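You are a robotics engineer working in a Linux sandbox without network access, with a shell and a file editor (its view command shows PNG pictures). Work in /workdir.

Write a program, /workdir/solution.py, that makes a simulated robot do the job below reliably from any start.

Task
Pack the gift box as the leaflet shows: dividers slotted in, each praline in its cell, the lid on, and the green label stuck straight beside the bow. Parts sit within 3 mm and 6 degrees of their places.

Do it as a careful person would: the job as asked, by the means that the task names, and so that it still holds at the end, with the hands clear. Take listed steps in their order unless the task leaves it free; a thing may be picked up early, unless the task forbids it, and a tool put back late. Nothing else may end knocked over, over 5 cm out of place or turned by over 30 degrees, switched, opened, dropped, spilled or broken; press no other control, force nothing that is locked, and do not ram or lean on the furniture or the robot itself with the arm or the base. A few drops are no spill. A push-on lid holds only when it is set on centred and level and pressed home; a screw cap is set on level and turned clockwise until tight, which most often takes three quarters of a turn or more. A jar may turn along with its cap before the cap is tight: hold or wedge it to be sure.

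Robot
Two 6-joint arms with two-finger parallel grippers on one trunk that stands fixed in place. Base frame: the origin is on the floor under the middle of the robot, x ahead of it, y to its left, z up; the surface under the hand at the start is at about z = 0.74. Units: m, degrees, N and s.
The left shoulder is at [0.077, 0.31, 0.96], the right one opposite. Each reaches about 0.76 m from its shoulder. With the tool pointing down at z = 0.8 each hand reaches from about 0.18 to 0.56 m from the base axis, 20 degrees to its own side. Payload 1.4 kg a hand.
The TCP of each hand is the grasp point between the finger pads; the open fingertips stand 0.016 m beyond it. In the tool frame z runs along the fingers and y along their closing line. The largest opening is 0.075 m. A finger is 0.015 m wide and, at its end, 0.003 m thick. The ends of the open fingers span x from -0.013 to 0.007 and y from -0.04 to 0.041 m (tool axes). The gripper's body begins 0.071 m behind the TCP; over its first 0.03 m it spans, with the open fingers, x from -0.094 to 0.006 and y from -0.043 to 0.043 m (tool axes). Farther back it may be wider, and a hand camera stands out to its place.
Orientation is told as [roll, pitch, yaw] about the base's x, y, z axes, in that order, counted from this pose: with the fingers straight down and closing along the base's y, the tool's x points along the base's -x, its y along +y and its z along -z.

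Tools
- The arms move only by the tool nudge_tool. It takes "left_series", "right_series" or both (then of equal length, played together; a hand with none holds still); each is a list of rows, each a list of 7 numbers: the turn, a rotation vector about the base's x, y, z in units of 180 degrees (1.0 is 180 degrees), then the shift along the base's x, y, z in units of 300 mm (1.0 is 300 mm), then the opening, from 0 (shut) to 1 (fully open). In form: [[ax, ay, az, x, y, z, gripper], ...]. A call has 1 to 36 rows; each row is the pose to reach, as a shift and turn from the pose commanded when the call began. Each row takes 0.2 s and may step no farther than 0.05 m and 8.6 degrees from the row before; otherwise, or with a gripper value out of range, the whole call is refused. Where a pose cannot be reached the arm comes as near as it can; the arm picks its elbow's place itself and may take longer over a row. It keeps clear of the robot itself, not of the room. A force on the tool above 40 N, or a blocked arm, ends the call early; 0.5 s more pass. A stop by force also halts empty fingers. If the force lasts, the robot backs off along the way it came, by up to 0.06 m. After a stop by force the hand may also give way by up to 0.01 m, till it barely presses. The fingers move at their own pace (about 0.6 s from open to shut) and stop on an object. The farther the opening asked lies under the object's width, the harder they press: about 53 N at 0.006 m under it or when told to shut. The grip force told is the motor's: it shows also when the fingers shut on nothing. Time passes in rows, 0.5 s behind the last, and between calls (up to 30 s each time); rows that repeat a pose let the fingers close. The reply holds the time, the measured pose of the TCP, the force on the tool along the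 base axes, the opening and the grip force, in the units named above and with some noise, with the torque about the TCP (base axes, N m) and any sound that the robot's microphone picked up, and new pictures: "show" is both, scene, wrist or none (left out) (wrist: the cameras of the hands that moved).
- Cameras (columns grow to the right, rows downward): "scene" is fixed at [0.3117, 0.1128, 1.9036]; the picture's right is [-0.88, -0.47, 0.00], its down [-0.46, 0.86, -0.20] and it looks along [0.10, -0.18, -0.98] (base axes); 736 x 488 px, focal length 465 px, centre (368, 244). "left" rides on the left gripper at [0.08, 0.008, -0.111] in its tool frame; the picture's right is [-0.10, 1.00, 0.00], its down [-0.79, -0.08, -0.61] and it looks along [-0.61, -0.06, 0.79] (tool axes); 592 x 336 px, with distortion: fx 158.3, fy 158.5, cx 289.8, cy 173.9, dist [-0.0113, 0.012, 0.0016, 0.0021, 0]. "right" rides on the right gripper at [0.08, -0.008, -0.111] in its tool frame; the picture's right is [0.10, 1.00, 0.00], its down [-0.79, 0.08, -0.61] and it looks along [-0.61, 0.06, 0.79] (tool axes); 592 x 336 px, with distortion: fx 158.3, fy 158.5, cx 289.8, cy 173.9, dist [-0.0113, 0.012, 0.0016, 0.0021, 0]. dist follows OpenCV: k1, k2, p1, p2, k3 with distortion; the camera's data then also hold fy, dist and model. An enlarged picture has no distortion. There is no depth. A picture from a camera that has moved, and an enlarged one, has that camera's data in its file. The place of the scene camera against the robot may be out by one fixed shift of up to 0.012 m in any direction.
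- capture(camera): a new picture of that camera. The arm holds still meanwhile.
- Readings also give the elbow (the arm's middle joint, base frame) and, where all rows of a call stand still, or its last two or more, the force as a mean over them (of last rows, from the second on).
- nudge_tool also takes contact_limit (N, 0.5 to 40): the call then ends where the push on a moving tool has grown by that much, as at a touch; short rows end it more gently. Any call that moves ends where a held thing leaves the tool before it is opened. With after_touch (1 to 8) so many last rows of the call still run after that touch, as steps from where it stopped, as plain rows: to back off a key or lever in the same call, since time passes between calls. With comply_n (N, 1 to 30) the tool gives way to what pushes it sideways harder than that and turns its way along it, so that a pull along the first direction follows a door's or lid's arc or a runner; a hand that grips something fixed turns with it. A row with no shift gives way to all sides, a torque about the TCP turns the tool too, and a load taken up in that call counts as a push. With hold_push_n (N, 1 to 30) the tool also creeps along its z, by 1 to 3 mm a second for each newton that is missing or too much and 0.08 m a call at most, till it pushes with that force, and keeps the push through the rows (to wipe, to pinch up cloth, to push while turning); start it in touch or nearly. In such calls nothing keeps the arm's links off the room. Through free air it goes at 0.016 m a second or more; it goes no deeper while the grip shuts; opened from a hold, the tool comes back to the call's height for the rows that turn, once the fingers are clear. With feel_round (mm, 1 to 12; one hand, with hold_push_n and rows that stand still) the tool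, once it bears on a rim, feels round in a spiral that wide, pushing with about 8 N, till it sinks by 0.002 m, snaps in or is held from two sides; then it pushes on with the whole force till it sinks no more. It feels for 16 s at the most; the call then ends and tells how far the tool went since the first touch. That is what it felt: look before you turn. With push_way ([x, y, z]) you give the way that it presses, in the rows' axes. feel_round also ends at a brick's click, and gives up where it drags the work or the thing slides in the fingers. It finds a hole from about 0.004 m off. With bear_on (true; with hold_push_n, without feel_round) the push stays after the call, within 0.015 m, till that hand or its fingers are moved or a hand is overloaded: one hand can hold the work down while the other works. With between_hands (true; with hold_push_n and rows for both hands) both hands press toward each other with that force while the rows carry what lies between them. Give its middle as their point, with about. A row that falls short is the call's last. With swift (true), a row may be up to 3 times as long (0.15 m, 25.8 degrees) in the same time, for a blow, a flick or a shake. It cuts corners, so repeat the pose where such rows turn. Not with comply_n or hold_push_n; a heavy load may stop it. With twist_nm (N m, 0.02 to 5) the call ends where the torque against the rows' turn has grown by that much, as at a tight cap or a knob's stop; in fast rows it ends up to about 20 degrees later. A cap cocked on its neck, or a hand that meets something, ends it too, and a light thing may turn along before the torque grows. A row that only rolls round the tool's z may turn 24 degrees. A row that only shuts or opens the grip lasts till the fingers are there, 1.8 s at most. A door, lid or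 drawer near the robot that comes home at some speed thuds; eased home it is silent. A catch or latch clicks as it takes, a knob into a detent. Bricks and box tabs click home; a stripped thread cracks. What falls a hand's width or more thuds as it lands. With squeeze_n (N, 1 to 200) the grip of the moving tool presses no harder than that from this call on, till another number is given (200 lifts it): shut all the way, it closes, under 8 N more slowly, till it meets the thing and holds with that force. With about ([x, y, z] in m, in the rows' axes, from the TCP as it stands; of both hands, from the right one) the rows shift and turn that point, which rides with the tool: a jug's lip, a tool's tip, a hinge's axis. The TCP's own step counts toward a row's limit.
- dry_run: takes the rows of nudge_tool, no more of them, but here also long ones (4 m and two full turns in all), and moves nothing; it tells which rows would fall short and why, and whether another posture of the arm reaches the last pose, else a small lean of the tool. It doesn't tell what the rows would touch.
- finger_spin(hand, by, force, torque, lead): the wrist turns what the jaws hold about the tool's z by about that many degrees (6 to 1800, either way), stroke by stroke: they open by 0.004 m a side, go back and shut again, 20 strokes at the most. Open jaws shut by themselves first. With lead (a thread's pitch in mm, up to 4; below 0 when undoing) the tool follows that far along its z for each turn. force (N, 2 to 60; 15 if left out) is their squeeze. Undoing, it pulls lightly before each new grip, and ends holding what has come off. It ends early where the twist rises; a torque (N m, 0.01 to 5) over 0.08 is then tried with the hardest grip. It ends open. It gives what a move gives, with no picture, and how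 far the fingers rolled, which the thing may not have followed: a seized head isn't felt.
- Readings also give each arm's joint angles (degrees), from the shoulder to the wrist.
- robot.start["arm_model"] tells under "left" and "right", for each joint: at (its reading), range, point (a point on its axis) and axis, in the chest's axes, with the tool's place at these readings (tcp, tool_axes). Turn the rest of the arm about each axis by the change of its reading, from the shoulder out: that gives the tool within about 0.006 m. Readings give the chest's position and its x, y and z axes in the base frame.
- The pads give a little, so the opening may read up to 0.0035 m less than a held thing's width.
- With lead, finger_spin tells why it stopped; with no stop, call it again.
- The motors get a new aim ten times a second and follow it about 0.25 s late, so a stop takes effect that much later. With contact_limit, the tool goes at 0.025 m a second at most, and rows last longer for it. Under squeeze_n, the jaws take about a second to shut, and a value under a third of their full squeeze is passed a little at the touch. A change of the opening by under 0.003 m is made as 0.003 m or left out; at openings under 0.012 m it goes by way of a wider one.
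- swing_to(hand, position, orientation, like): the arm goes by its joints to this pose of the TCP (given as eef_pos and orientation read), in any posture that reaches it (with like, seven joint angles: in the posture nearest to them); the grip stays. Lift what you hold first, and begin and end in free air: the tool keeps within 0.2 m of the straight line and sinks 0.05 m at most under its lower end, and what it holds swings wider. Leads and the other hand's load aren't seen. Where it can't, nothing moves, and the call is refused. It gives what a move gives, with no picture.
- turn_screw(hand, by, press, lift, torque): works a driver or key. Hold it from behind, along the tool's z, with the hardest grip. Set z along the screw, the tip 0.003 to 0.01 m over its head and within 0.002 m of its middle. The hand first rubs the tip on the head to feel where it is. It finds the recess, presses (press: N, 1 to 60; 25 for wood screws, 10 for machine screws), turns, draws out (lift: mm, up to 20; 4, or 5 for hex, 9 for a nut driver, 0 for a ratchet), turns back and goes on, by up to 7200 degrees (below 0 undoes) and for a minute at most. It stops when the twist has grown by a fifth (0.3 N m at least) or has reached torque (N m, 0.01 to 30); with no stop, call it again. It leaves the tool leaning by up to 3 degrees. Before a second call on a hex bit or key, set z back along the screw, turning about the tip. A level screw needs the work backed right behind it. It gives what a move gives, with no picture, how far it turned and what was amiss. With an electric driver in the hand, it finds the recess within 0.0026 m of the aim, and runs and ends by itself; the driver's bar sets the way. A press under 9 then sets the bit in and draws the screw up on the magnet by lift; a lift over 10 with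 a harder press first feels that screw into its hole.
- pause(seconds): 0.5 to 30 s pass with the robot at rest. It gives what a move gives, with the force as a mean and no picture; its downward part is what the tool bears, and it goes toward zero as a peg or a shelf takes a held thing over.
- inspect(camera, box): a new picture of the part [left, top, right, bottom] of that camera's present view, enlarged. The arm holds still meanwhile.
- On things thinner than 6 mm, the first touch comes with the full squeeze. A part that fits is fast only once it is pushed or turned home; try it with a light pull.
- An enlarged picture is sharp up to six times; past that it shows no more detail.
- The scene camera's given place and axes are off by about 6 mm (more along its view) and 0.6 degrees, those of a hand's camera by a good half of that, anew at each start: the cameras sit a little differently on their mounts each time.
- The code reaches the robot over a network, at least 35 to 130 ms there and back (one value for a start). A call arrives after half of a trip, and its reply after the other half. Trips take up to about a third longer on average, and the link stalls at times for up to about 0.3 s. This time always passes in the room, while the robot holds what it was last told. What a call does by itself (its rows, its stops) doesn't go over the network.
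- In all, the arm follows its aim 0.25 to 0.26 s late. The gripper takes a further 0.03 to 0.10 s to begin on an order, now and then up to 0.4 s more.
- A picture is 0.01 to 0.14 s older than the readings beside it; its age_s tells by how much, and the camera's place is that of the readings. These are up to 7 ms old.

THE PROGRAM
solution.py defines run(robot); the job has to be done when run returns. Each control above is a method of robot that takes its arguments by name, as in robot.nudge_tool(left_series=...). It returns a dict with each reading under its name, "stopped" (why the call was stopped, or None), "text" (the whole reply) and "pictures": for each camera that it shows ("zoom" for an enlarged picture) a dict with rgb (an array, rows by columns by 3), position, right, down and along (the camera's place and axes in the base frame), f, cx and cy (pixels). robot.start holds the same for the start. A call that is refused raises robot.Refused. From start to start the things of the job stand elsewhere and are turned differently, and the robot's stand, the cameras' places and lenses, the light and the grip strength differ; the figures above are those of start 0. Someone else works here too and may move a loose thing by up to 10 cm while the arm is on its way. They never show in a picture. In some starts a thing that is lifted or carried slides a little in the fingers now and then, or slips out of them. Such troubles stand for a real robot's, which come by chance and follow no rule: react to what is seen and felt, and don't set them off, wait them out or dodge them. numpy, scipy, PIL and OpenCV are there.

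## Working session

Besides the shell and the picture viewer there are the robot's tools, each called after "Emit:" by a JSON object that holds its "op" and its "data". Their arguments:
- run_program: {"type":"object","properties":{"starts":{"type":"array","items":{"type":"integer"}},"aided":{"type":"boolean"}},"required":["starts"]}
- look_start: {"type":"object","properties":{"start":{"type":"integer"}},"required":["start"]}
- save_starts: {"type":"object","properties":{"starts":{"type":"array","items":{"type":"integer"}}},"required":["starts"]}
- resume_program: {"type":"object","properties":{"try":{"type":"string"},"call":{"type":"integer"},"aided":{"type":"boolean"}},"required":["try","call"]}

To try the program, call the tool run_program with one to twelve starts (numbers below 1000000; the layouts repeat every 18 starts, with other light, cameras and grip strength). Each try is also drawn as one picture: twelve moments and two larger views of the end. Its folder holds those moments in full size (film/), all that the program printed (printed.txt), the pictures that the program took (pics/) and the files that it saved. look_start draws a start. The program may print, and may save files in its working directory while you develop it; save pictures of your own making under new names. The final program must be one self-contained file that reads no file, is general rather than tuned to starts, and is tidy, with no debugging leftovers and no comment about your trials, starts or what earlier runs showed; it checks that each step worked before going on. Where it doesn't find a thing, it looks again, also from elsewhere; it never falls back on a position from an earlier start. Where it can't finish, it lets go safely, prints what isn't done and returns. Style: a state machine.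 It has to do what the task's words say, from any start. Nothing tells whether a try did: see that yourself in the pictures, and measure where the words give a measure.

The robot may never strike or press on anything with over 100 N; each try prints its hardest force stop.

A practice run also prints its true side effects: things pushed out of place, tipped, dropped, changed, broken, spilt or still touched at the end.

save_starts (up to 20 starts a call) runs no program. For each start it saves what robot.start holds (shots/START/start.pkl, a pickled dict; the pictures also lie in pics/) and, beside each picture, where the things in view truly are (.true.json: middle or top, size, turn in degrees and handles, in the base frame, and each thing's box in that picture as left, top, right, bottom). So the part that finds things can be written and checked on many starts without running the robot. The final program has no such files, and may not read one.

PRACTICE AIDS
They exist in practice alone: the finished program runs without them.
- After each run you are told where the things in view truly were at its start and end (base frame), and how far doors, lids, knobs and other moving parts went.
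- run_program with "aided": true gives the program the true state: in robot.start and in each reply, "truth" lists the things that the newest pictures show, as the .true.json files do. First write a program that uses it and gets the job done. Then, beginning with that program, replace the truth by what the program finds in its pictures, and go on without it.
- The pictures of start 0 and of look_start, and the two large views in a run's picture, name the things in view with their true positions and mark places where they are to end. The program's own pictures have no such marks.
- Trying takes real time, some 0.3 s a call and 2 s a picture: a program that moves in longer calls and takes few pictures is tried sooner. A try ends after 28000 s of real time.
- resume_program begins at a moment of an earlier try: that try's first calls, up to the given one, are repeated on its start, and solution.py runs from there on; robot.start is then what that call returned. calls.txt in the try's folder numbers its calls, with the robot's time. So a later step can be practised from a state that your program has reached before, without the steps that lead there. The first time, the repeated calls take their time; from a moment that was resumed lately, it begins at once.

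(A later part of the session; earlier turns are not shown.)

View /workdir/tmp/a.png

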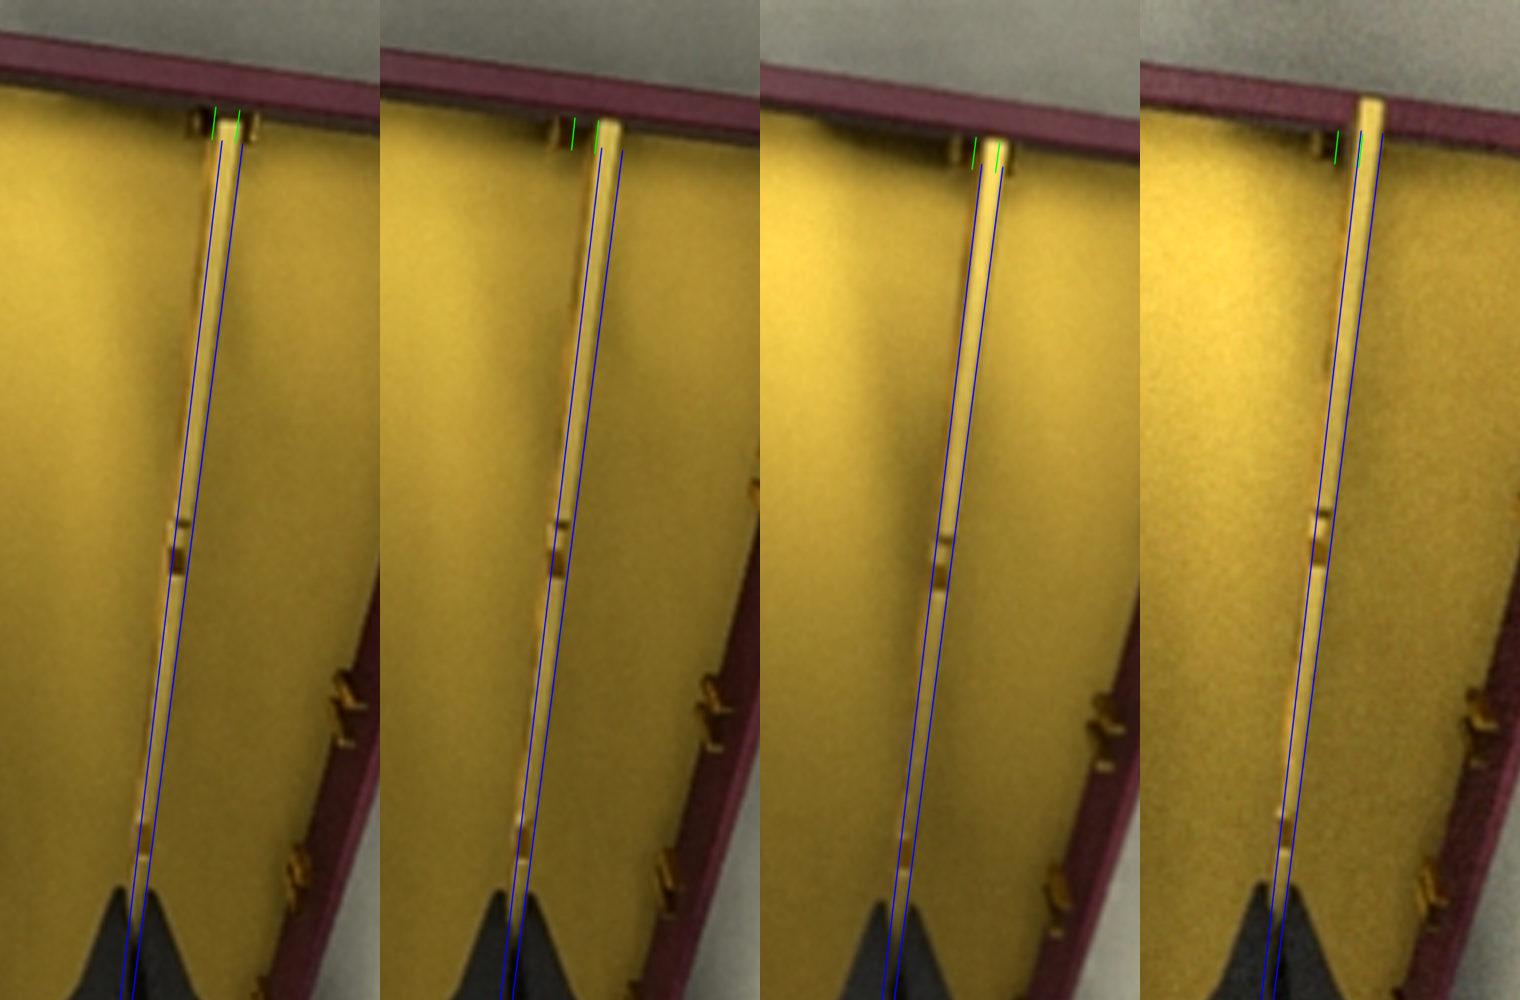

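```bash
cd /workdir; wc -l src/*.py dev/*.py; cat build.sh; ls runs | tail -5
```

```text
    98 src/a_geom.py
   227 src/b_arm.py
   237 src/c_vision.py
   269 src/d_parts.py
    54 src/e_calib.py
   103 src/f_room.py
   247 src/g_cell.py
   776 src/h_job.py
    37 dev/base.py
    27 dev/c1.py
    17 dev/c2.py
     9 dev/c3.py
    15 dev/c4.py
    21 dev/c5.py
    16 dev/c6.py
     7 dev/c7.py
    27 dev/col.py
    19 dev/drop.py
    27 dev/e1.py
    30 dev/e10.py
    14 dev/e11.py
    31 dev/e2.py
    20 dev/e3.py
    16 dev/e4.py
    36 dev/e5.py
    23 dev/e6.py
    19 dev/e7.py
    13 dev/e8.py
    19 dev/e9.py
     1 dev/exp_drop1.py
    10 dev/f1.py
    33 dev/f2.py
    11 dev/g1.py
    47 dev/kin.py
    15 dev/l1.py
    20 dev/m1.py
    23 dev/p1.py
    42 dev/p2.py
    23 dev/p3.py
    45 dev/pre.py
     3 dev/sv.py
    65 dev/t1.py
    15 dev/t2.py
    21 dev/t3.py
    12 dev/t4.py
    35 dev/t5.py
    72 dev/trace.py
    30 dev/vis0.py
    97 dev/vis1.py
    38 dev/xlib.py
  3112 total
#!/bin/bash
# build.sh [exp.py ...] = dev build ; build.sh final = clean build
cd /workdir
if [ "$1" = final ]; then cat src/*.py | grep -v '#DEV$' | grep -v '^#MASKS' > solution.py; else cat src/*.py dev/trace.py $@ > solution.py; fi
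python3 -m py_compile solution.py && rm -rf __pycache__
033_start64
033_start66
033_start68
033_start70
033_start74
```

```bash
cd /workdir; cat src/g_cell.py
```

```text
# ---------------------------------------------------------------------------- the workplace

WORK_AREA = (0.2, 0.84, -0.72, 0.55)
PRALINE_AREA = (0.2, 0.84, -0.3, 0.55)
TRAVEL_HEIGHTS = (0.79, 0.8, 0.81, 0.82, 0.84, 0.87, 0.91)
# Where on the table the cameras are aimed, in this order, to search for each thing.
LOOKOUTS = {BOX: ((0.44, -0.12), (0.33, -0.25), (0.45, 0.05), (0.55, -0.2)),
            RACK: ((0.52, -0.42), (0.44, -0.52), (0.6, -0.32)),
            LID: ((0.6, -0.08), (0.5, -0.2), (0.6, 0.08), (0.38, 0.05)),
            PACKAGE: ((0.36, -0.14), (0.44, -0.04), (0.4, -0.26)),
            LABEL: ((0.52, 0.38), (0.44, 0.44), (0.58, 0.28)),
            Praline: ((0.52, 0.26), (0.36, 0.32), (0.36, 0.08), (0.5, 0.08), (0.66, 0.2), (0.6, 0.0),
                      (0.46, 0.0), (0.3, -0.03), (0.46, -0.2), (0.28, -0.25), (0.26, 0.18), (0.6, 0.4))}


def level(frame):
    return pose(frame[:3, 3], UP * yaw_of(frame))


def raised(frame, by):
    return shift(z=by) @ frame


def grounded(frame):
    """A measured frame, lifted onto the table if the arm's sag makes it seem to lie lower."""
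    return raised(frame, max(TABLE - frame[2, 3], 0))


def resting_pose(arm):
    return arm.facing((0.3, 0.4 * arm.model.side, 0.95), 10)


@dataclass
class Load:
    """What a hand holds: the thing, its frame in the tool's frame and where it is meant to go."""
    arm: Arm
    thing: object
    held: np.ndarray
    goal: object = None

    def __post_init__(self):
        self.width = self.arm.opening

    @property
    def present(self):
        return self.arm.grip == 0 and self.arm.opening > 0.6 * self.width - 0.0003

    @property
    def pose(self):
        return self.arm.pose @ self.held

    def tool(self, frame):
        return frame @ inv(self.held)


class Workplace:
    """The two arms, what they know of the things on the table, and how they look and get about."""

    def __init__(self, robot):
        readings = dict(robot.start)
        self.left, self.right = Arm(robot, readings, "left"), Arm(robot, readings, "right")
        self.known = {}
        self.loose, self.packed, self.slotted, self.blind = [], [], [], []
        self.parked, self.load, self.missing = set(), None, None

    def solids(self, *without):
        """Everything that the hands must keep clear of, but for the things named."""
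        def whole(shape, frame):
            if shape is BOX:
                return box_walls(frame)
            if shape is LABEL:
                return [Solid(at((*apply(frame, (0.038, 0, 0))[:2], TABLE), frame), (0.14, 0.12, DISPENSER_HEIGHT))]
            extra = [Solid(frame, (BOW, 0.02, shape.size[2] + 0.02))] if shape in (LID, PACKAGE) else []
            return [Solid(frame, shape.size)] + extra
        solids = [TABLE_TOP, ROBOT_BASE]
        for shape, frame in self.known.items():
            solids += whole(shape, frame) if shape not in without else []
        for divider in DIVIDERS:
            holder, frame = (BOX, divider.place) if divider in self.slotted else (RACK, divider.slot)
            if holder in self.known and holder not in without and divider not in without:
                solids.append(Solid(self.known[holder] @ frame, divider.size))
        frames = [praline.pose for praline in self.loose if praline not in without]
        frames += [self.known[BOX] @ cell.pose for cell in self.packed if BOX in self.known and cell not in without]
        return solids + [Solid(frame, Praline.size, 0.0145) for frame in frames]

    def cost(self, arm, tool, opening, solids, wanted=0.012):
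        strain = arm.model.strain(tool)
        return strain if np.isinf(strain) else strain + crowding(clearance(tool, hand_spheres(opening), solids), wanted)

    def travel(self, arm, target, lowest=0.81, alone=True):
        """Goes up, across by the joints and down again, as low as the hand and its load stay clear."""
        if alone:
            self.park(self.right if arm is self.left else self.left)
        self.parked.discard(arm.name)
        spheres, solids, start = hand_spheres(round(arm.opening, 3)), self.solids(), arm.pose
        if self.load and self.load.arm is arm:
            spheres, solids = np.vstack([spheres, footprint(self.load.thing, self.load.held)]), self.solids(self.load.thing)
        for height in [height for height in TRAVEL_HEIGHTS if height >= lowest]:
            above, over = (raised(end, max(height - end[2, 3], 0)) for end in (start, target))
            up, down = arm.model.line(start, above, 0.02), arm.model.line(over, target, 0.02)
            count = int(max(np.abs(down[0] - up[-1]).max() / 5, gap(above, over)[0] / 0.04)) + 1
            across = np.linspace(up[-1], arm.model.line(over, over, 1)[0], count + 1)
            if min(clearance(arm.model.forward(q), spheres, solids) for q in across) > 0.012:
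                break
        arm.follow([*up, *across[1:], *down])

    def park(self, arm):
        if arm.name not in self.parked:
            self.travel(arm, resting_pose(arm), 0.84, alone=False)
            self.parked.add(arm.name)

    def viewpoint(self, arm, point, distance, tilt=0, turn=0):
        """A pose from which the camera sees a point this far ahead of the fingers."""
        solids = self.solids()
        options = [(extra / 30, arm.facing(point, tilt + extra, turn) @ shift(z=-distance)) for extra in range(0, 64, 4)]
        return cheapest(options, lambda tool: self.cost(arm, tool, FULL_OPENING, solids, 0.04), "look from there")

    def overview(self, arm, point, distance=0.24):
        """Goes to take a wide picture of the table around a point."""
        self.travel(arm, self.viewpoint(arm, (*point[:2], TABLE), distance))
        return arm.look(apply(arm.pose, [(x, y, 0.24) for x in (0.1, -0.14) for y in (-0.27, 0.27)]), 0)

    def arm_for(self, point):
        return self.left if point[1] > 0.04 and self.left.calibrated else self.right

    def recognise(self, view, shape, area, yaw=0):
        """The fit of a thing that stands somewhere in this area, if the picture shows it."""
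        score, guess = search(view, shape.pattern, area, np.arange(-90, 90, 4) + yaw)
        guess = raised(guess, DISPENSER_HEIGHT if shape is LABEL else 0)
        fit = track(view, shape.edges, guess, [0.015] * 3 + [4] * 3, (24, 12, 6, 3, 2))
        LOG("recognise", shape.name, "%.2f %.2f" % (score, fit.share), V(fit.pose))  #DEV
        return fit if fit.share > shape.share and score > (0.35 if fit.share > 0.85 else 0.55) else None

    def find(self, shape):
        """Searches the table for a thing, beginning where it was last seen."""
        last = self.known.get(shape)
        for point in ([] if last is None else [last[:2, 3]]) + list(LOOKOUTS[shape]):
            view = self.overview(self.arm_for(point), point)
            fit = self.recognise(view, shape, WORK_AREA, 0 if last is None else yaw_of(last))
            if fit:
                self.known[shape], self.missing = level(fit.pose), None
                return self.known[shape]
        raise Setback("the %s is not to be seen" % shape.name)

    def measure(self, arm, shape, view=None):
        """Measures a known thing from where the arm is. Returns how far it is from where it was."""
        last = self.known[shape]
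        view = view or arm.look(apply(last, shape.corners))
        fit = track(view, shape.edges, last, [0.005] * 3 + [1.5] * 3, (16, 8, 4, 2, 2))
        LOG("measure", shape.name, "%.2f" % fit.share, V(fit.pose))  #DEV
        if fit.share < 0.55 or gap(fit.pose, last)[0] > 0.005:
            afresh = self.recognise(view, shape, around(last[:3, 3], 0.12), yaw_of(last))
            fit = afresh if afresh and afresh.share > fit.share else fit
        if fit.share < shape.share:
            self.missing = shape
            raise Setback("the %s is not where it was" % shape.name)
        self.known[shape], self.missing = fit.pose, None
        return norm(apply(fit.pose, shape.corners) - apply(last, shape.corners), axis=1).max()

    def hover(self, arm, shape, target):
        """Goes to target(), a pose that depends on where a thing is, until a look shows the thing there."""
        for _ in range(5):
            self.travel(arm, target())
            if self.measure(arm, shape) < 0.008:
                return
        raise Setback("the %s keeps moving" % shape.name)

    def approach(self, arm, shape, grip, opening):
        """Brings the open fingers to a grip on a known thing, after a last look from just above."""
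        arm.grip = opening / FULL_OPENING
        self.hover(arm, shape, lambda: raised(self.known[shape] @ grip, 0.03))
        target = self.known[shape] @ grip
        arm.line(raised(target, 0.016), step=0.008)
        arm.settle(raised(target, 0.016), 0.003, 0.004, 3)
        arm.line(raised(target, 0.001), step=0.004)
        arm.settle(target, 0.001, 0.0012, 4)

    def let_go(self, arm, opening, rise=0.04):
        if self.load and not self.load.present:
            raise Setback("the hand has lost what it held")
        self.load = None
        arm.open_to(opening)
        arm.line(raised(arm.pose, 0.015), raised(arm.pose, rise), step=0.008)

    def note_pralines(self, view, area=PRALINE_AREA):
        """Brings the list of loose pralines up to date for the part of the table in this picture."""
        def shown(point):
            pixels = view.project(cuboid(0.04, 0.04, 0.025) + point)
            return (area[0] < point[0] - 0.01 < area[1] - 0.02 and area[2] < point[1] - 0.01 < area[3] - 0.02
                    and view.holds(pixels, 4).all() and view.sample(view.clear, pixels[None]).all())
        solids = [Solid(frame, (*shape.size[:2], 1)) for shape, frame in self.known.items() if shape in (BOX, RACK)]
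        fresh = []
        for _, point, kind in sorted(((*spot, kind) for kind in KINDS for spot in kind.spots(view, area)),
                                     key=lambda spot: -spot[0]):
            if (all(solid.distance(point[None])[0] > 0.006 for solid in solids)
                    and all(norm(point - other.pose[:3, 3]) > 0.02 for other in fresh)):
                same = [old for old in self.loose if old.kind is kind and norm(point - old.pose[:3, 3]) < 0.018]
                fresh.append(same[0] if same and same[0] not in fresh else Praline(kind, pose(point)))
        self.loose = fresh + [old for old in self.loose if not shown(old.pose[:3, 3])
                              and all(gap(old.pose, new.pose)[0] > 0.022 for new in fresh)]

    def measure_praline(self, arm, praline):
        """Measures a loose praline from close by. Returns how far it is from where it was."""
        last, kind = praline.pose, praline.kind
        view = arm.look(apply(last, cuboid(*praline.size)), 0.03)
        near = [point for _, point in kind.spots(view, around(last[:3, 3], 0.04))]
        point = min(near, key=lambda point: norm(point - last[:3, 3]), default=last[:3, 3])
        heights = last[2, 3] + np.array([0, 0.005, -0.005, 0.012, -0.012])
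        fit = kind.locate(view, point, heights, (0.015, 0.015, 0.008, 1, 1), yaw_of(last))
        LOG("praline", kind.name, len(near), "%.2f" % fit.share, V(fit.pose))  #DEV
        if fit.share < 0.5:
            self.loose.remove(praline)
            self.blind.append(arm.pose)
            self.note_pralines(self.overview(arm, last[:2, 3], 0.2))
            raise Setback("the %s praline is not where it was" % kind.name)
        praline.pose = level(fit.pose)
        return gap(praline.pose, last)[0]

    def calibrate(self, arm):
        """Learns the arm's camera and joints from its own fingers and from five looks at the box."""
        side = arm.model.side
        arm.open_to(FULL_OPENING)
        self.travel(arm, at((0.36, 0.1 * side, 1.0), rot_y(-15) @ FINGERS_DOWN))
        balance_colours(arm)
        for point in ((0.25, 0.22), (0.27, 0.36), (0.26, 0.08), (0.3, 0.48)):
            self.travel(arm, at((point[0], point[1] * side, 0.88), FINGERS_DOWN))
            if calibrate_mount(arm):
                break
        else:
            raise Setback("the fingertips are not seen clearly")
        first = BOX not in self.known
        box = self.find(BOX) if first else self.known[BOX]
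        box, sightings = at((*box[:2, 3], TABLE), level(box)), []
        for tilt, turn in ((10, 0), (30, -50), (5, 55), (35, 35), (5, -35)):
            self.travel(arm, self.viewpoint(arm, box[:3, 3], 0.21, tilt, turn) @ shift(x=0.03))
            view = arm.look(apply(box, BOX.corners), 0.03)
            fit = self.recognise(view, BOX, around(box[:3, 3], 0.12), yaw_of(box))
            if fit:
                sightings.append((arm.model.inverse(view.tool) - arm.offsets, inv(view.tool) @ fit.pose, fit.covariance))
        if len(sightings) >= 4:
            box, error = calibrate_joints(arm, sightings, box, (0.03, 0.03, 5) if first else (0.003, 0.003, 0.5))
            LOG("calibrated", arm.name, arm.offsets, V(box), "%.1f" % (error * 1e3))  #DEV
            self.known[BOX], arm.calibrated = box, error < 0.004
        if not arm.calibrated:
            raise Setback("the looks at the box do not agree")
```

```bash
cd /workdir; sed -n 1,400p src/h_job.py
```

```text
# ---------------------------------------------------------------------------- the job

WORK_POSE = (0.355, -0.16, 150)
STAGE = (0.31, 0.03)
WALL_OPENING, PLATE_OPENING, PRALINE_OPENING, CELL_OPENING = 0.016, 0.02, 0.044, 0.028
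DIVIDER_GRIP, CELL_GRIP, PRALINE_SQUEEZE = 0.0085, 0.012, 3
LABEL_OPENING, DAB_OPENING, LABEL_SLOPE = 0.03, 0.022, 25
EASY_REACH = 0.66
ATTEMPTS = 10


def pinch(arm, thickness, what, force=200):
    width = arm.close(force)
    LOG("pinch", width)  #DEV
    if abs(width - thickness) > min(0.3 * thickness + 0.001, 0.01):
        raise Setback("the fingers missed the " + what)


def lookout(arm, praline, grip):
    """The pose above a grip from which a praline is measured. The camera must not see it too flat."""
    return raised(grounded(praline.pose) @ grip, max(0.03, 0.09 - (grip @ arm.mount)[2, 3]))


class Packer(Workplace):
    """The states of the job. Each does one step, checks it and returns the next state."""

    def __init__(self, robot):
        super().__init__(robot)
        self.box_place = self.rack_home = self.label_place = self.lost = None
        self.rack_pulled = self.closed = self.label_laid = self.labelled = False
        self.unchecked, self.tries = [], Counter()
        self.drift = np.array([0, 0.0008])

    def undone(self):
        """The steps of the leaflet that are still to do."""
        steps = [("slot in a divider", divider in self.slotted) for divider in DIVIDERS]
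        steps += [("pack a %s praline" % cell.kind.name, cell in self.packed) for cell in CELLS]
        steps += [("put the lid on", self.closed), ("stick the label on", self.labelled)]
        return [step for step, done in steps if not done]

    def start(self):
        for arm in (self.left, self.right):
            arm.swing(resting_pose(arm))
        self.parked = {"left", "right"}
        return self.choose

    def choose(self):
        """Goes on with what a hand holds, or else with the first thing that is not done."""
        if self.missing and not (self.load and self.load.thing is self.missing):
            return self.look_again
        if self.load:
            carriers = {BOX: self.set_box, LID: self.set_lid, LABEL: self.aim_label}
            carriers.update(dict.fromkeys(DIVIDERS, self.show_divider))
            return carriers.get(self.load.thing, self.place_praline if self.load.goal is not None else self.stage_praline)
        for wanted, state in ((not self.right.calibrated, self.calibrate_right),
                              (LID not in self.known and not self.closed, self.survey_near),
                              (self.unchecked, self.check_praline),
                              (self.lost, self.search_praline),
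                              (PACKAGE in self.known and not self.closed, self.check_lid),
                              (self.box_astray(), self.take_box),
                              (not self.left.calibrated, self.calibrate_left),
                              (len(self.slotted) < len(DIVIDERS), self.take_divider),
                              (LABEL not in self.known and not self.closed, self.survey_far),
                              (len(self.packed) < len(CELLS), self.take_praline),
                              (not self.closed, self.take_lid),
                              (not self.labelled, self.press_label if self.label_laid else self.take_label)):
            if wanted:
                return state
        return self.finish

    def recover(self):
        """Lifts the hands off the work after a setback. A hand keeps what it still holds."""
        for arm in (self.right, self.left):
            if arm.name in self.parked:
                continue
            arm.send([arm.command] * 4)
            if self.load and self.load.arm is arm and not self.load.present:
                self.note_loss()
            if arm.grip == 0 and not (self.load and self.load.arm is arm):
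                arm.open_to(arm.opening + 0.004)
            arm.line(raised(arm.pose, np.clip(0.83 - arm.pose[2, 3], 0.005, 0.05)), step=0.006, free=False)
        return self.choose

    def note_loss(self):
        """Notes where to look for what has slipped out of the fingers. It may have moved packed pralines."""
        thing, frame, self.load = self.load.thing, self.load.pose, None
        if thing in (BOX, LID):
            self.unchecked += self.packed
            self.known[thing], self.missing = at((*frame[:2, 3], TABLE), level(frame)), thing
        elif isinstance(thing, Praline):
            self.lost = thing, frame[:3, 3]

    def look_again(self):
        self.find(self.missing)
        return self.choose

    def finish(self):
        """Sets down what a hand still holds, clears the hands away and tells what is not done."""
        if self.load:
            load, spot = self.load, self.free_spot(self.load)
            self.travel(load.arm, load.tool(raised(spot, 0.02)))
            load.arm.line(load.tool(spot), step=0.004, free=False)
            self.let_go(load.arm, load.width + 0.012)
        for arm in (self.right, self.left):
            self.park(arm)

    def free_spot(self, load):
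        """A place on the table with room for what a hand holds."""
        solids, arm = self.solids(load.thing), load.arm
        frames = [(np.hypot(x - load.pose[0, 3], y - load.pose[1, 3]), at((x, y, TABLE), level(load.pose)))
                  for x, y in product(np.arange(0.25, 0.6, 0.04), np.arange(-0.4, 0.45, 0.04))]
        return cheapest(frames, lambda frame: self.cost(arm, load.tool(raised(frame, 0.01)), PLATE_OPENING, solids[1:])
                        + crowding(clearance(frame, footprint(load.thing), solids[1:]), 0.02), "set the part down")

    # ------------------------------------------------------------------------ getting ready

    def calibrate_right(self):
        self.calibrate(self.right)
        return self.choose

    def calibrate_left(self):
        self.calibrate(self.left)
        return self.choose

    def survey_near(self):
        self.rack_home = self.find(RACK)
        for point in ((0.3, -0.03), (0.46, 0.0)):
            self.note_pralines(self.overview(self.right, point))
        self.find(LID)
        return self.choose

    def survey_far(self):
        self.find(LABEL)
        for point in LOOKOUTS[Praline][:4]:
            self.note_pralines(self.overview(self.left, point))
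        LOG([(p.kind.name[0], V(p.pose)[:2]) for p in self.loose])  #DEV
        return self.choose

    def box_astray(self):
        """Whether the open box is still to be brought to its working place, or has left it."""
        if self.box_place is None or BOX not in self.known:
            return not self.closed
        distance, angle = gap(self.known[BOX], self.box_place)
        return distance > 0.035 or angle > 12

    def take_box(self):
        """Takes the box by a wall to carry it to a free place that suits both arms."""
        arm, box, solids = self.right, self.known[BOX], self.solids(BOX)
        x, y, yaw = WORK_POSE
        places = [(norm([dx / 0.04, dy / 0.05, turn / 20]) ** 2, pose((x + dx, y + dy, TABLE), UP * (yaw + turn)))
                  for dx, dy, turn in product(np.arange(-0.015, 0.05, 0.015), np.arange(-0.06, 0.1, 0.015), range(-10, 31, 10))]
        obstacles = self.solids(BOX, *self.packed)[1:]
        place = cheapest(places, lambda frame: 3 * crowding(clearance(frame, footprint(BOX), obstacles), 0.05),
                         "find room for the box")
        spots, depth = ((0,), 0.007) if self.slotted else ((-PITCH / 2, PITCH / 2), 0.012)
        grips = [(tilt / 60, shift(y=side * (BOX_WIDTH - WALL) / 2) @ plate_grip(along, BOX_HEIGHT - depth, tilt, turn), place @ rot_z(flip))
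                 for side, along, tilt, turn, flip in product((-1, 1), spots, range(0, 41, 10), (0, 180), (0,) if self.slotted else (0, 180))]
        grip, goal = cheapest(grips, lambda grip, goal: sum(self.cost(arm, frame @ grip, WALL_OPENING, solids, 0.004)
                                                            for frame in (box, goal)), "take the box")
        self.approach(arm, BOX, grip, WALL_OPENING)
        pinch(arm, WALL, "box")
        self.load, self.box_place = Load(arm, BOX, inv(grip), goal), place
        return self.set_box

    def set_box(self):
        arm, load = self.right, self.load
        self.travel(arm, load.tool(raised(load.goal, 0.012)), 0.79)
        self.known[BOX] = load.pose
        self.measure(arm, BOX)
        arm.line(load.goal @ inv(self.known[BOX]) @ arm.pose, step=0.004, free=False)
        self.known[BOX] = self.box_place
        self.let_go(arm, WALL_OPENING)
        self.unchecked += self.packed
        self.measure(arm, BOX)
        return self.choose

    # ------------------------------------------------------------------------ dividers

    def divider_grip(self, divider, rack):
        """The best way to move a divider: (cost, (grip, its place in the box's frame))."""
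        arm, solids = self.right, self.solids(divider)
        spots = (-PITCH / 2, PITCH / 2) if divider is LONG_DIVIDER else (-0.016, -0.012, 0.012, 0.016)
        grips = [(tilt, plate_grip(along, DIVIDER_GRIP, tilt, turn))
                 for along, tilt, turn in product(spots, range(-10, 36, 5), (0, 180))]
        options = [(abs(tilt) / 40 + arm.model.strain(rack @ divider.slot @ grip), grip, divider.place @ rot_z(flip))
                   for tilt, grip in grips for flip in (0, 180)]
        return best_of(options, lambda grip, place: self.cost(arm, self.known[BOX] @ place @ grip, 0.008, solids, 0.005))

    def take_divider(self):
        """Draws the next divider out of the rack; a rack that was pulled near is first pushed back with it."""
        arm, divider, rack = self.right, DIVIDERS[len(self.slotted)], self.known[RACK]
        push_back = self.rack_pulled and divider is not LONG_DIVIDER
        cost, way = self.divider_grip(divider, self.rack_home if push_back else rack)
        LOG("divider", round(cost, 2))  #DEV
        if cost > 2 and push_back:
            self.rack_home = blend(self.rack_home, rack, 0.25)
            raise Setback("the rack cannot be pushed all the way back")
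        if cost > 2:
            return self.pull_rack
        grip, place = way
        self.approach(arm, RACK, divider.slot @ grip, PLATE_OPENING)
        pinch(arm, DIVIDER_THICKNESS, "divider")
        if push_back:
            self.slide_rack(self.rack_home)
            self.rack_pulled = False
        self.load = Load(arm, divider, inv(grip), place)
        arm.line(raised(arm.pose, 0.012), step=0.003, free=False)
        return self.show_divider

    def slide_rack(self, goal):
        """Slides the rack by the divider in the fingers. The arm yields to its friction, so it aims further."""
        arm, aim = self.right, self.right.pose
        held = inv(aim) @ self.known[RACK]
        for _ in range(4):
            left = (goal[:3, 3] - self.known[RACK][:3, 3]) * (1, 1, 0)
            LOG("rack left", left * 1e3, arm.readings["right_ft_force"])  #DEV
            if norm(left) < 0.007:
                break
            aim = pose(left) @ aim
            if gap(aim, pose(left) @ arm.pose)[0] > 0.025:
                break
            arm.line(aim, step=0.005, free=False)
            self.known[RACK] = arm.pose @ held
            self.measure(arm, RACK)
        arm.line(arm.pose, free=False)

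    def pull_rack(self):
        """Pulls the rack by a short divider, just far enough to bring the next divider within reach."""
        arm, rack, solids = self.right, level(self.known[RACK]), self.solids(RACK)[1:]
        wanted, *others = DIVIDERS[len(self.slotted):]
        ways = [(other, *self.divider_grip(other, rack)) for other in others]
        grip = cheapest([(cost + 30 * abs(other.slot[1, 3]), other.slot @ way[0]) for other, cost, way in ways if way],
                        lambda _: 0, "reach the rack")
        goals = [(np.hypot(x, y) / 0.1, rack @ shift(x, y)) for x, y in product(np.arange(-0.12, -0.02, 0.015), np.arange(-0.06, 0.07, 0.02))]
        goal = cheapest(goals, lambda goal: self.divider_grip(wanted, goal @ shift(0.008))[0] + arm.model.strain(goal @ grip)
                        + crowding(clearance(goal, footprint(RACK), solids), 0.02), "bring the rack within reach")
        LOG("pull", V(inv(rack) @ goal))  #DEV
        self.approach(arm, RACK, grip, PLATE_OPENING)
        pinch(arm, DIVIDER_THICKNESS, "divider")
        self.rack_pulled = wanted is LONG_DIVIDER
        self.slide_rack(goal)
        self.let_go(arm, PLATE_OPENING)
        self.measure(arm, RACK)
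        return self.choose

    def show_divider(self):
        """The left camera measures from the side how the divider sits in the right hand."""
        arm, eye, load, divider = self.right, self.left, self.load, self.load.thing
        point = self.known[BOX][:3, 3] + UP * 0.11
        sideways = [(0, load.tool(pose(point, UP * (eye.model.azimuth(point) + turn)))) for turn in (-90, 90)]
        self.travel(arm, cheapest(sideways, arm.model.strain, "show a divider"))
        self.travel(eye, eye.facing(point, 64) @ shift(0.035, 0, -0.15), alone=False)
        view = eye.look(apply(load.pose, cuboid(*divider.size)), 0.02)
        plate = track(view, divider.edges, load.pose, (0.01, 0.006, 0.01, 1, 10, 2), (40, 24, 12, 6, 3, 2))
        fingers = track(view, pinching_edges, at(load.tool(plate.pose)[:3, 3], arm.pose),
                        (0.008, 0.0003, 0.008, 0.2, 1, 0.2), (20, 12, 6, 3, 2))
        grip = inv(plate.pose) @ fingers.pose
        LOG("shown %.2f %.2f" % (plate.share, fingers.share), V(grip @ load.held), V(inv(arm.pose) @ fingers.pose))  #DEV
        if min(plate.share, fingers.share) < 0.5:
            raise Setback("the divider is not seen clearly in the fingers")
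        load.held = inv(at(grip[:3, 3] * (1, 0, 1), rot_y(rotation_vector(grip @ load.held)[1]) @ inv(load.held)))
        return self.insert_divider

    def insert_divider(self):
        """Dips one end under the rim, feels the wall with it and sways the divider down into its guides."""
        arm, load, divider = self.right, self.load, self.load.thing
        way = np.sign(apply(inv(load.held), arm.mount[:3, 3])[0])
        # The long divider's guides have no funnels, so its ends find them one after the other.
        slant, dip, sway, rounds = (14, 5, 3.5, np.eye(2)) if divider is LONG_DIVIDER else (6.5, 3, 2, np.ones((1, 2)))

        def tool(push, depths, sways=(0, 0)):
            """Millimetres: the push along the divider, the depths of its ends under the rim, and their sways."""
            corner = shift(way * (divider.length / 2 + push / 1e3), sways[0] / 1e3, BOX_HEIGHT - FLOOR - depths[0] / 1e3)
            turn = way * np.degrees([0, depths[0] - depths[1], sways[0] - sways[1]]) / 1e3 / divider.length
            return load.tool(self.known[BOX] @ load.goal @ corner @ pose(turn=turn) @ shift(-way * divider.length / 2))
        self.hover(arm, BOX, lambda: tool(-3, (-12, -12 - slant)))
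        arm.settle(tool(-3, (-5, -5 - slant)), 0.0008)
        depths = np.array([6.0, 4.0])
        arm.line(tool(-3, (dip, dip - slant)), tool(2, (dip, dip - slant)), tool(2, depths), step=0.002, free=False)
        arm.settle(tool(0.5, depths), 0.001, tries=3)
        self.tries[divider] += 1
        if divider is LONG_DIVIDER or self.tries[divider] % 3 == 0:
            for ends in rounds:
                arm.line(*[tool(0.5, depths + ends * 1.8 * k, ends * sway * side)
                           for k, side in enumerate((-1, 1, -1, 1, -1, 0.5, 0), 1)], step=0.0008, free=False)
                depths = depths + ends * 12.6
        else:
            for depth in (8, 11, 14, 17):
                arm.settle(tool(0, (depth, depth)), 0.0007, 0.0015, 3)
        for depth, allowed in ((22, 0.008), (30, 0.004)):
            arm.line(tool(0, (depth, depth)), step=0.003, free=False)
            height = (inv(self.known[BOX] @ load.goal) @ load.pose)[2, 3]
            LOG("height", V(inv(self.known[BOX] @ load.goal) @ load.pose), arm.readings["right_ft_force"])  #DEV
            if height > allowed:
                raise Setback("a divider stands %.0f mm high" % (height * 1e3))
        self.let_go(arm, 0.008)
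        self.slotted.append(divider)
        return self.choose

    # ------------------------------------------------------------------------ pralines

    def open_cells(self):
        """The empty cells of the row that is being filled."""
        empty = [cell for cell in CELLS if cell not in self.packed]
        return {cell.kind: cell for cell in empty if cell.pose[1, 3] == empty[0].pose[1, 3]}

    def access(self, arm, praline, grip, opening, solids):
        """What it costs to get at a loose praline with this grip, and to see it on the way."""
        frame, above = grounded(praline.pose), lookout(arm, praline, grip)
        sight = np.linspace(frame[:3, 3] + UP * 0.02, (above @ arm.mount)[:3, 3], 8)[2:]
        hidden = min(solid.distance(sight).min() for solid in solids) < 0.013
        failures = sum(distance < 0.04 and angle < 25 for distance, angle in (gap(above, tool) for tool in self.blind))
        return crowding(clearance(frame @ grip, hand_spheres(opening), solids), 0.007) + 3 * hidden + 2 * failures

    def fetch_grip(self, arm, praline):
        """The best grip to bring a loose praline near: (cost, (grip, no place in the box))."""
        solids, kind, frame = self.solids(praline), praline.kind, praline.pose
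        radial = arm.model.azimuth(frame[:3, 3]) - yaw_of(frame)
        directions = np.arange(90, 450, kind.flats) if kind.flats else radial + np.arange(-90, 91, 15)
        grips = [(abs(tilt - 15) / 40 + abs(wrap(direction - radial)) / 150, round_grip(direction, tilt, 0.007))
                 for direction, tilt in product(directions, range(0, 51, 5))]
        return best_of([(cost + arm.model.strain(frame @ grip), grip, None) for cost, grip in grips],
                       lambda grip, _: self.access(arm, praline, grip, PRALINE_OPENING, solids))

    def raking_grip(self, arm, praline):
        """The best way to lay the shut fingers over a praline's far edge: (cost, (grip, the pull))."""
        solids, frame, pulls = self.solids(praline), grounded(praline.pose), []
        azimuth = arm.model.azimuth(frame[:3, 3])
        for turn, length in product(range(-60, 61, 20), (0.03, 0.045, 0.06)):
            pull = pose(apply(rot_z(azimuth + turn), (-length, 0, 0)))
            path = np.linspace(frame[:3, 3], (pull @ frame)[:3, 3], 4)[1:]
            room = min(solid.distance(path).min() for solid in solids[1:]) - Praline.size[0] / 2
            pulls.append((abs(turn) / 100 + crowding(room, 0.02) + max(arm.model.radius(path[-1]) - EASY_REACH, 0) / 0.03, pull))
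        grips = [((0.02 - beyond) / 0.01 + abs(abs(roll) - 90) / 60, hook_grip(azimuth - yaw_of(frame) + turn, tilt, roll, beyond))
                 for turn, tilt, roll, beyond in product(range(-20, 21, 10), range(54, 76, 3), (-105, -90, -75, 75, 90, 105),
                                                         (0.018, 0.012, 0.005))]
        grips = [(cost + arm.model.strain(frame @ grip), grip) for cost, grip in grips]
        return best_of([(cost + extra, grip, pull) for cost, grip in grips for extra, pull in pulls],
                       lambda grip, pull: self.access(arm, praline, grip, 0.0, solids)
                       + self.cost(arm, pull @ frame @ grip, 0.0, solids), 0.3)

    def packing_grip(self, arm, praline):
        """The best grip to put a praline into its cell: (cost, (grip, its place in the box's frame))."""
        solids, kind, box = self.solids(praline), praline.kind, self.known[BOX]
        cell, options = self.open_cells()[kind], []
        for direction, tilt in product((-90, 90), (10, 15, 20, 25)):
            grip = round_grip(direction, tilt, CELL_GRIP)
            placing = abs(tilt - 15) / 20 + arm.model.strain(box @ cell.pose @ grip)
            options += [(placing + arm.model.strain(praline.pose @ rot_z(turn) @ grip), rot_z(turn) @ grip, cell.pose @ rot_z(-turn))
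                        for turn in np.arange(0, 360 * np.isfinite(placing), kind.period or 15)]
        return best_of([(cost + abs(wrap(heading(-(praline.pose @ grip)[:3, 0]) - arm.model.azimuth(praline.pose[:3, 3]))) / 150, grip, place)
                        for cost, grip, place in options],
                       lambda grip, _: self.access(arm, praline, grip, PRALINE_OPENING, solids))

    def take_praline(self):
        """Takes a staged praline for its cell, or else the handiest one that the row needs."""
        needed = [praline for praline in self.loose if praline.kind in self.open_cells()]
        if not needed:
            return self.search_praline
        options = [(arm.model.radius(praline.pose[:3, 3]) / 0.1 + extra, arm, praline, plan)
                   for praline in needed for arm in (self.left, self.right)
                   for extra, plan in ((0, self.fetch_grip), (6, self.raking_grip))]
        options += [(-9, self.right, praline, self.packing_grip) for praline in needed if praline.staged]
        arm, praline, plan = cheapest(options, lambda arm, praline, plan: plan(arm, praline)[0], "reach a praline")
        if plan == self.raking_grip:
            return partial(self.rake_praline, arm, praline)
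        grip, place = self.close_in(arm, praline, plan, PRALINE_OPENING)
        arm.line(raised(praline.pose @ grip, 0.02), raised(praline.pose @ grip, 0.001), step=0.008)
        arm.settle(praline.pose @ grip, 0.001, 0.0015, 3)
        pinch(arm, praline.kind.width, "praline", PRALINE_SQUEEZE)
        self.loose.remove(praline)
        held = inv(grip)
        held[::2, 3] = (inv(arm.pose) @ praline.pose)[::2, 3]
        self.load = Load(arm, praline, held, place)
        return self.choose

    def close_in(self, arm, praline, plan, opening):
        """Hovers over a loose praline until a look shows it under the fingers. Returns the planned way."""
        arm.grip, way = opening / FULL_OPENING, None
        for _ in range(6):
            cost, way = (cost, way) if way else plan(arm, praline)
            if not way:
                raise Setback("there is no grip on the %s praline" % praline.kind.name)
            self.travel(arm, lookout(arm, praline, way[0]), 0.79)
            moved = self.measure_praline(arm, praline)
            distance, angle = gap(arm.pose, lookout(arm, praline, way[0]))
            if angle > 12 or self.cost(arm, grounded(praline.pose) @ way[0], opening, self.solids(praline), 0.007) > cost + 0.5:
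                way = None
            elif moved < 0.012 and distance < 0.02:
                LOG("take", arm.name, plan.__name__, "%.2f" % cost, V(way[0]))  #DEV
                return way
        raise Setback("the %s praline keeps moving" % praline.kind.name)

    def rake_praline(self, arm, praline):
        """Draws a praline that offers no grip to a better place with the fingertips."""
        grip, pull = self.close_in(arm, praline, self.raking_grip, 0.0)
        target = praline.pose @ grip
        arm.settle(raised(target, 0.015), 0.002, 0.003, 3)
```

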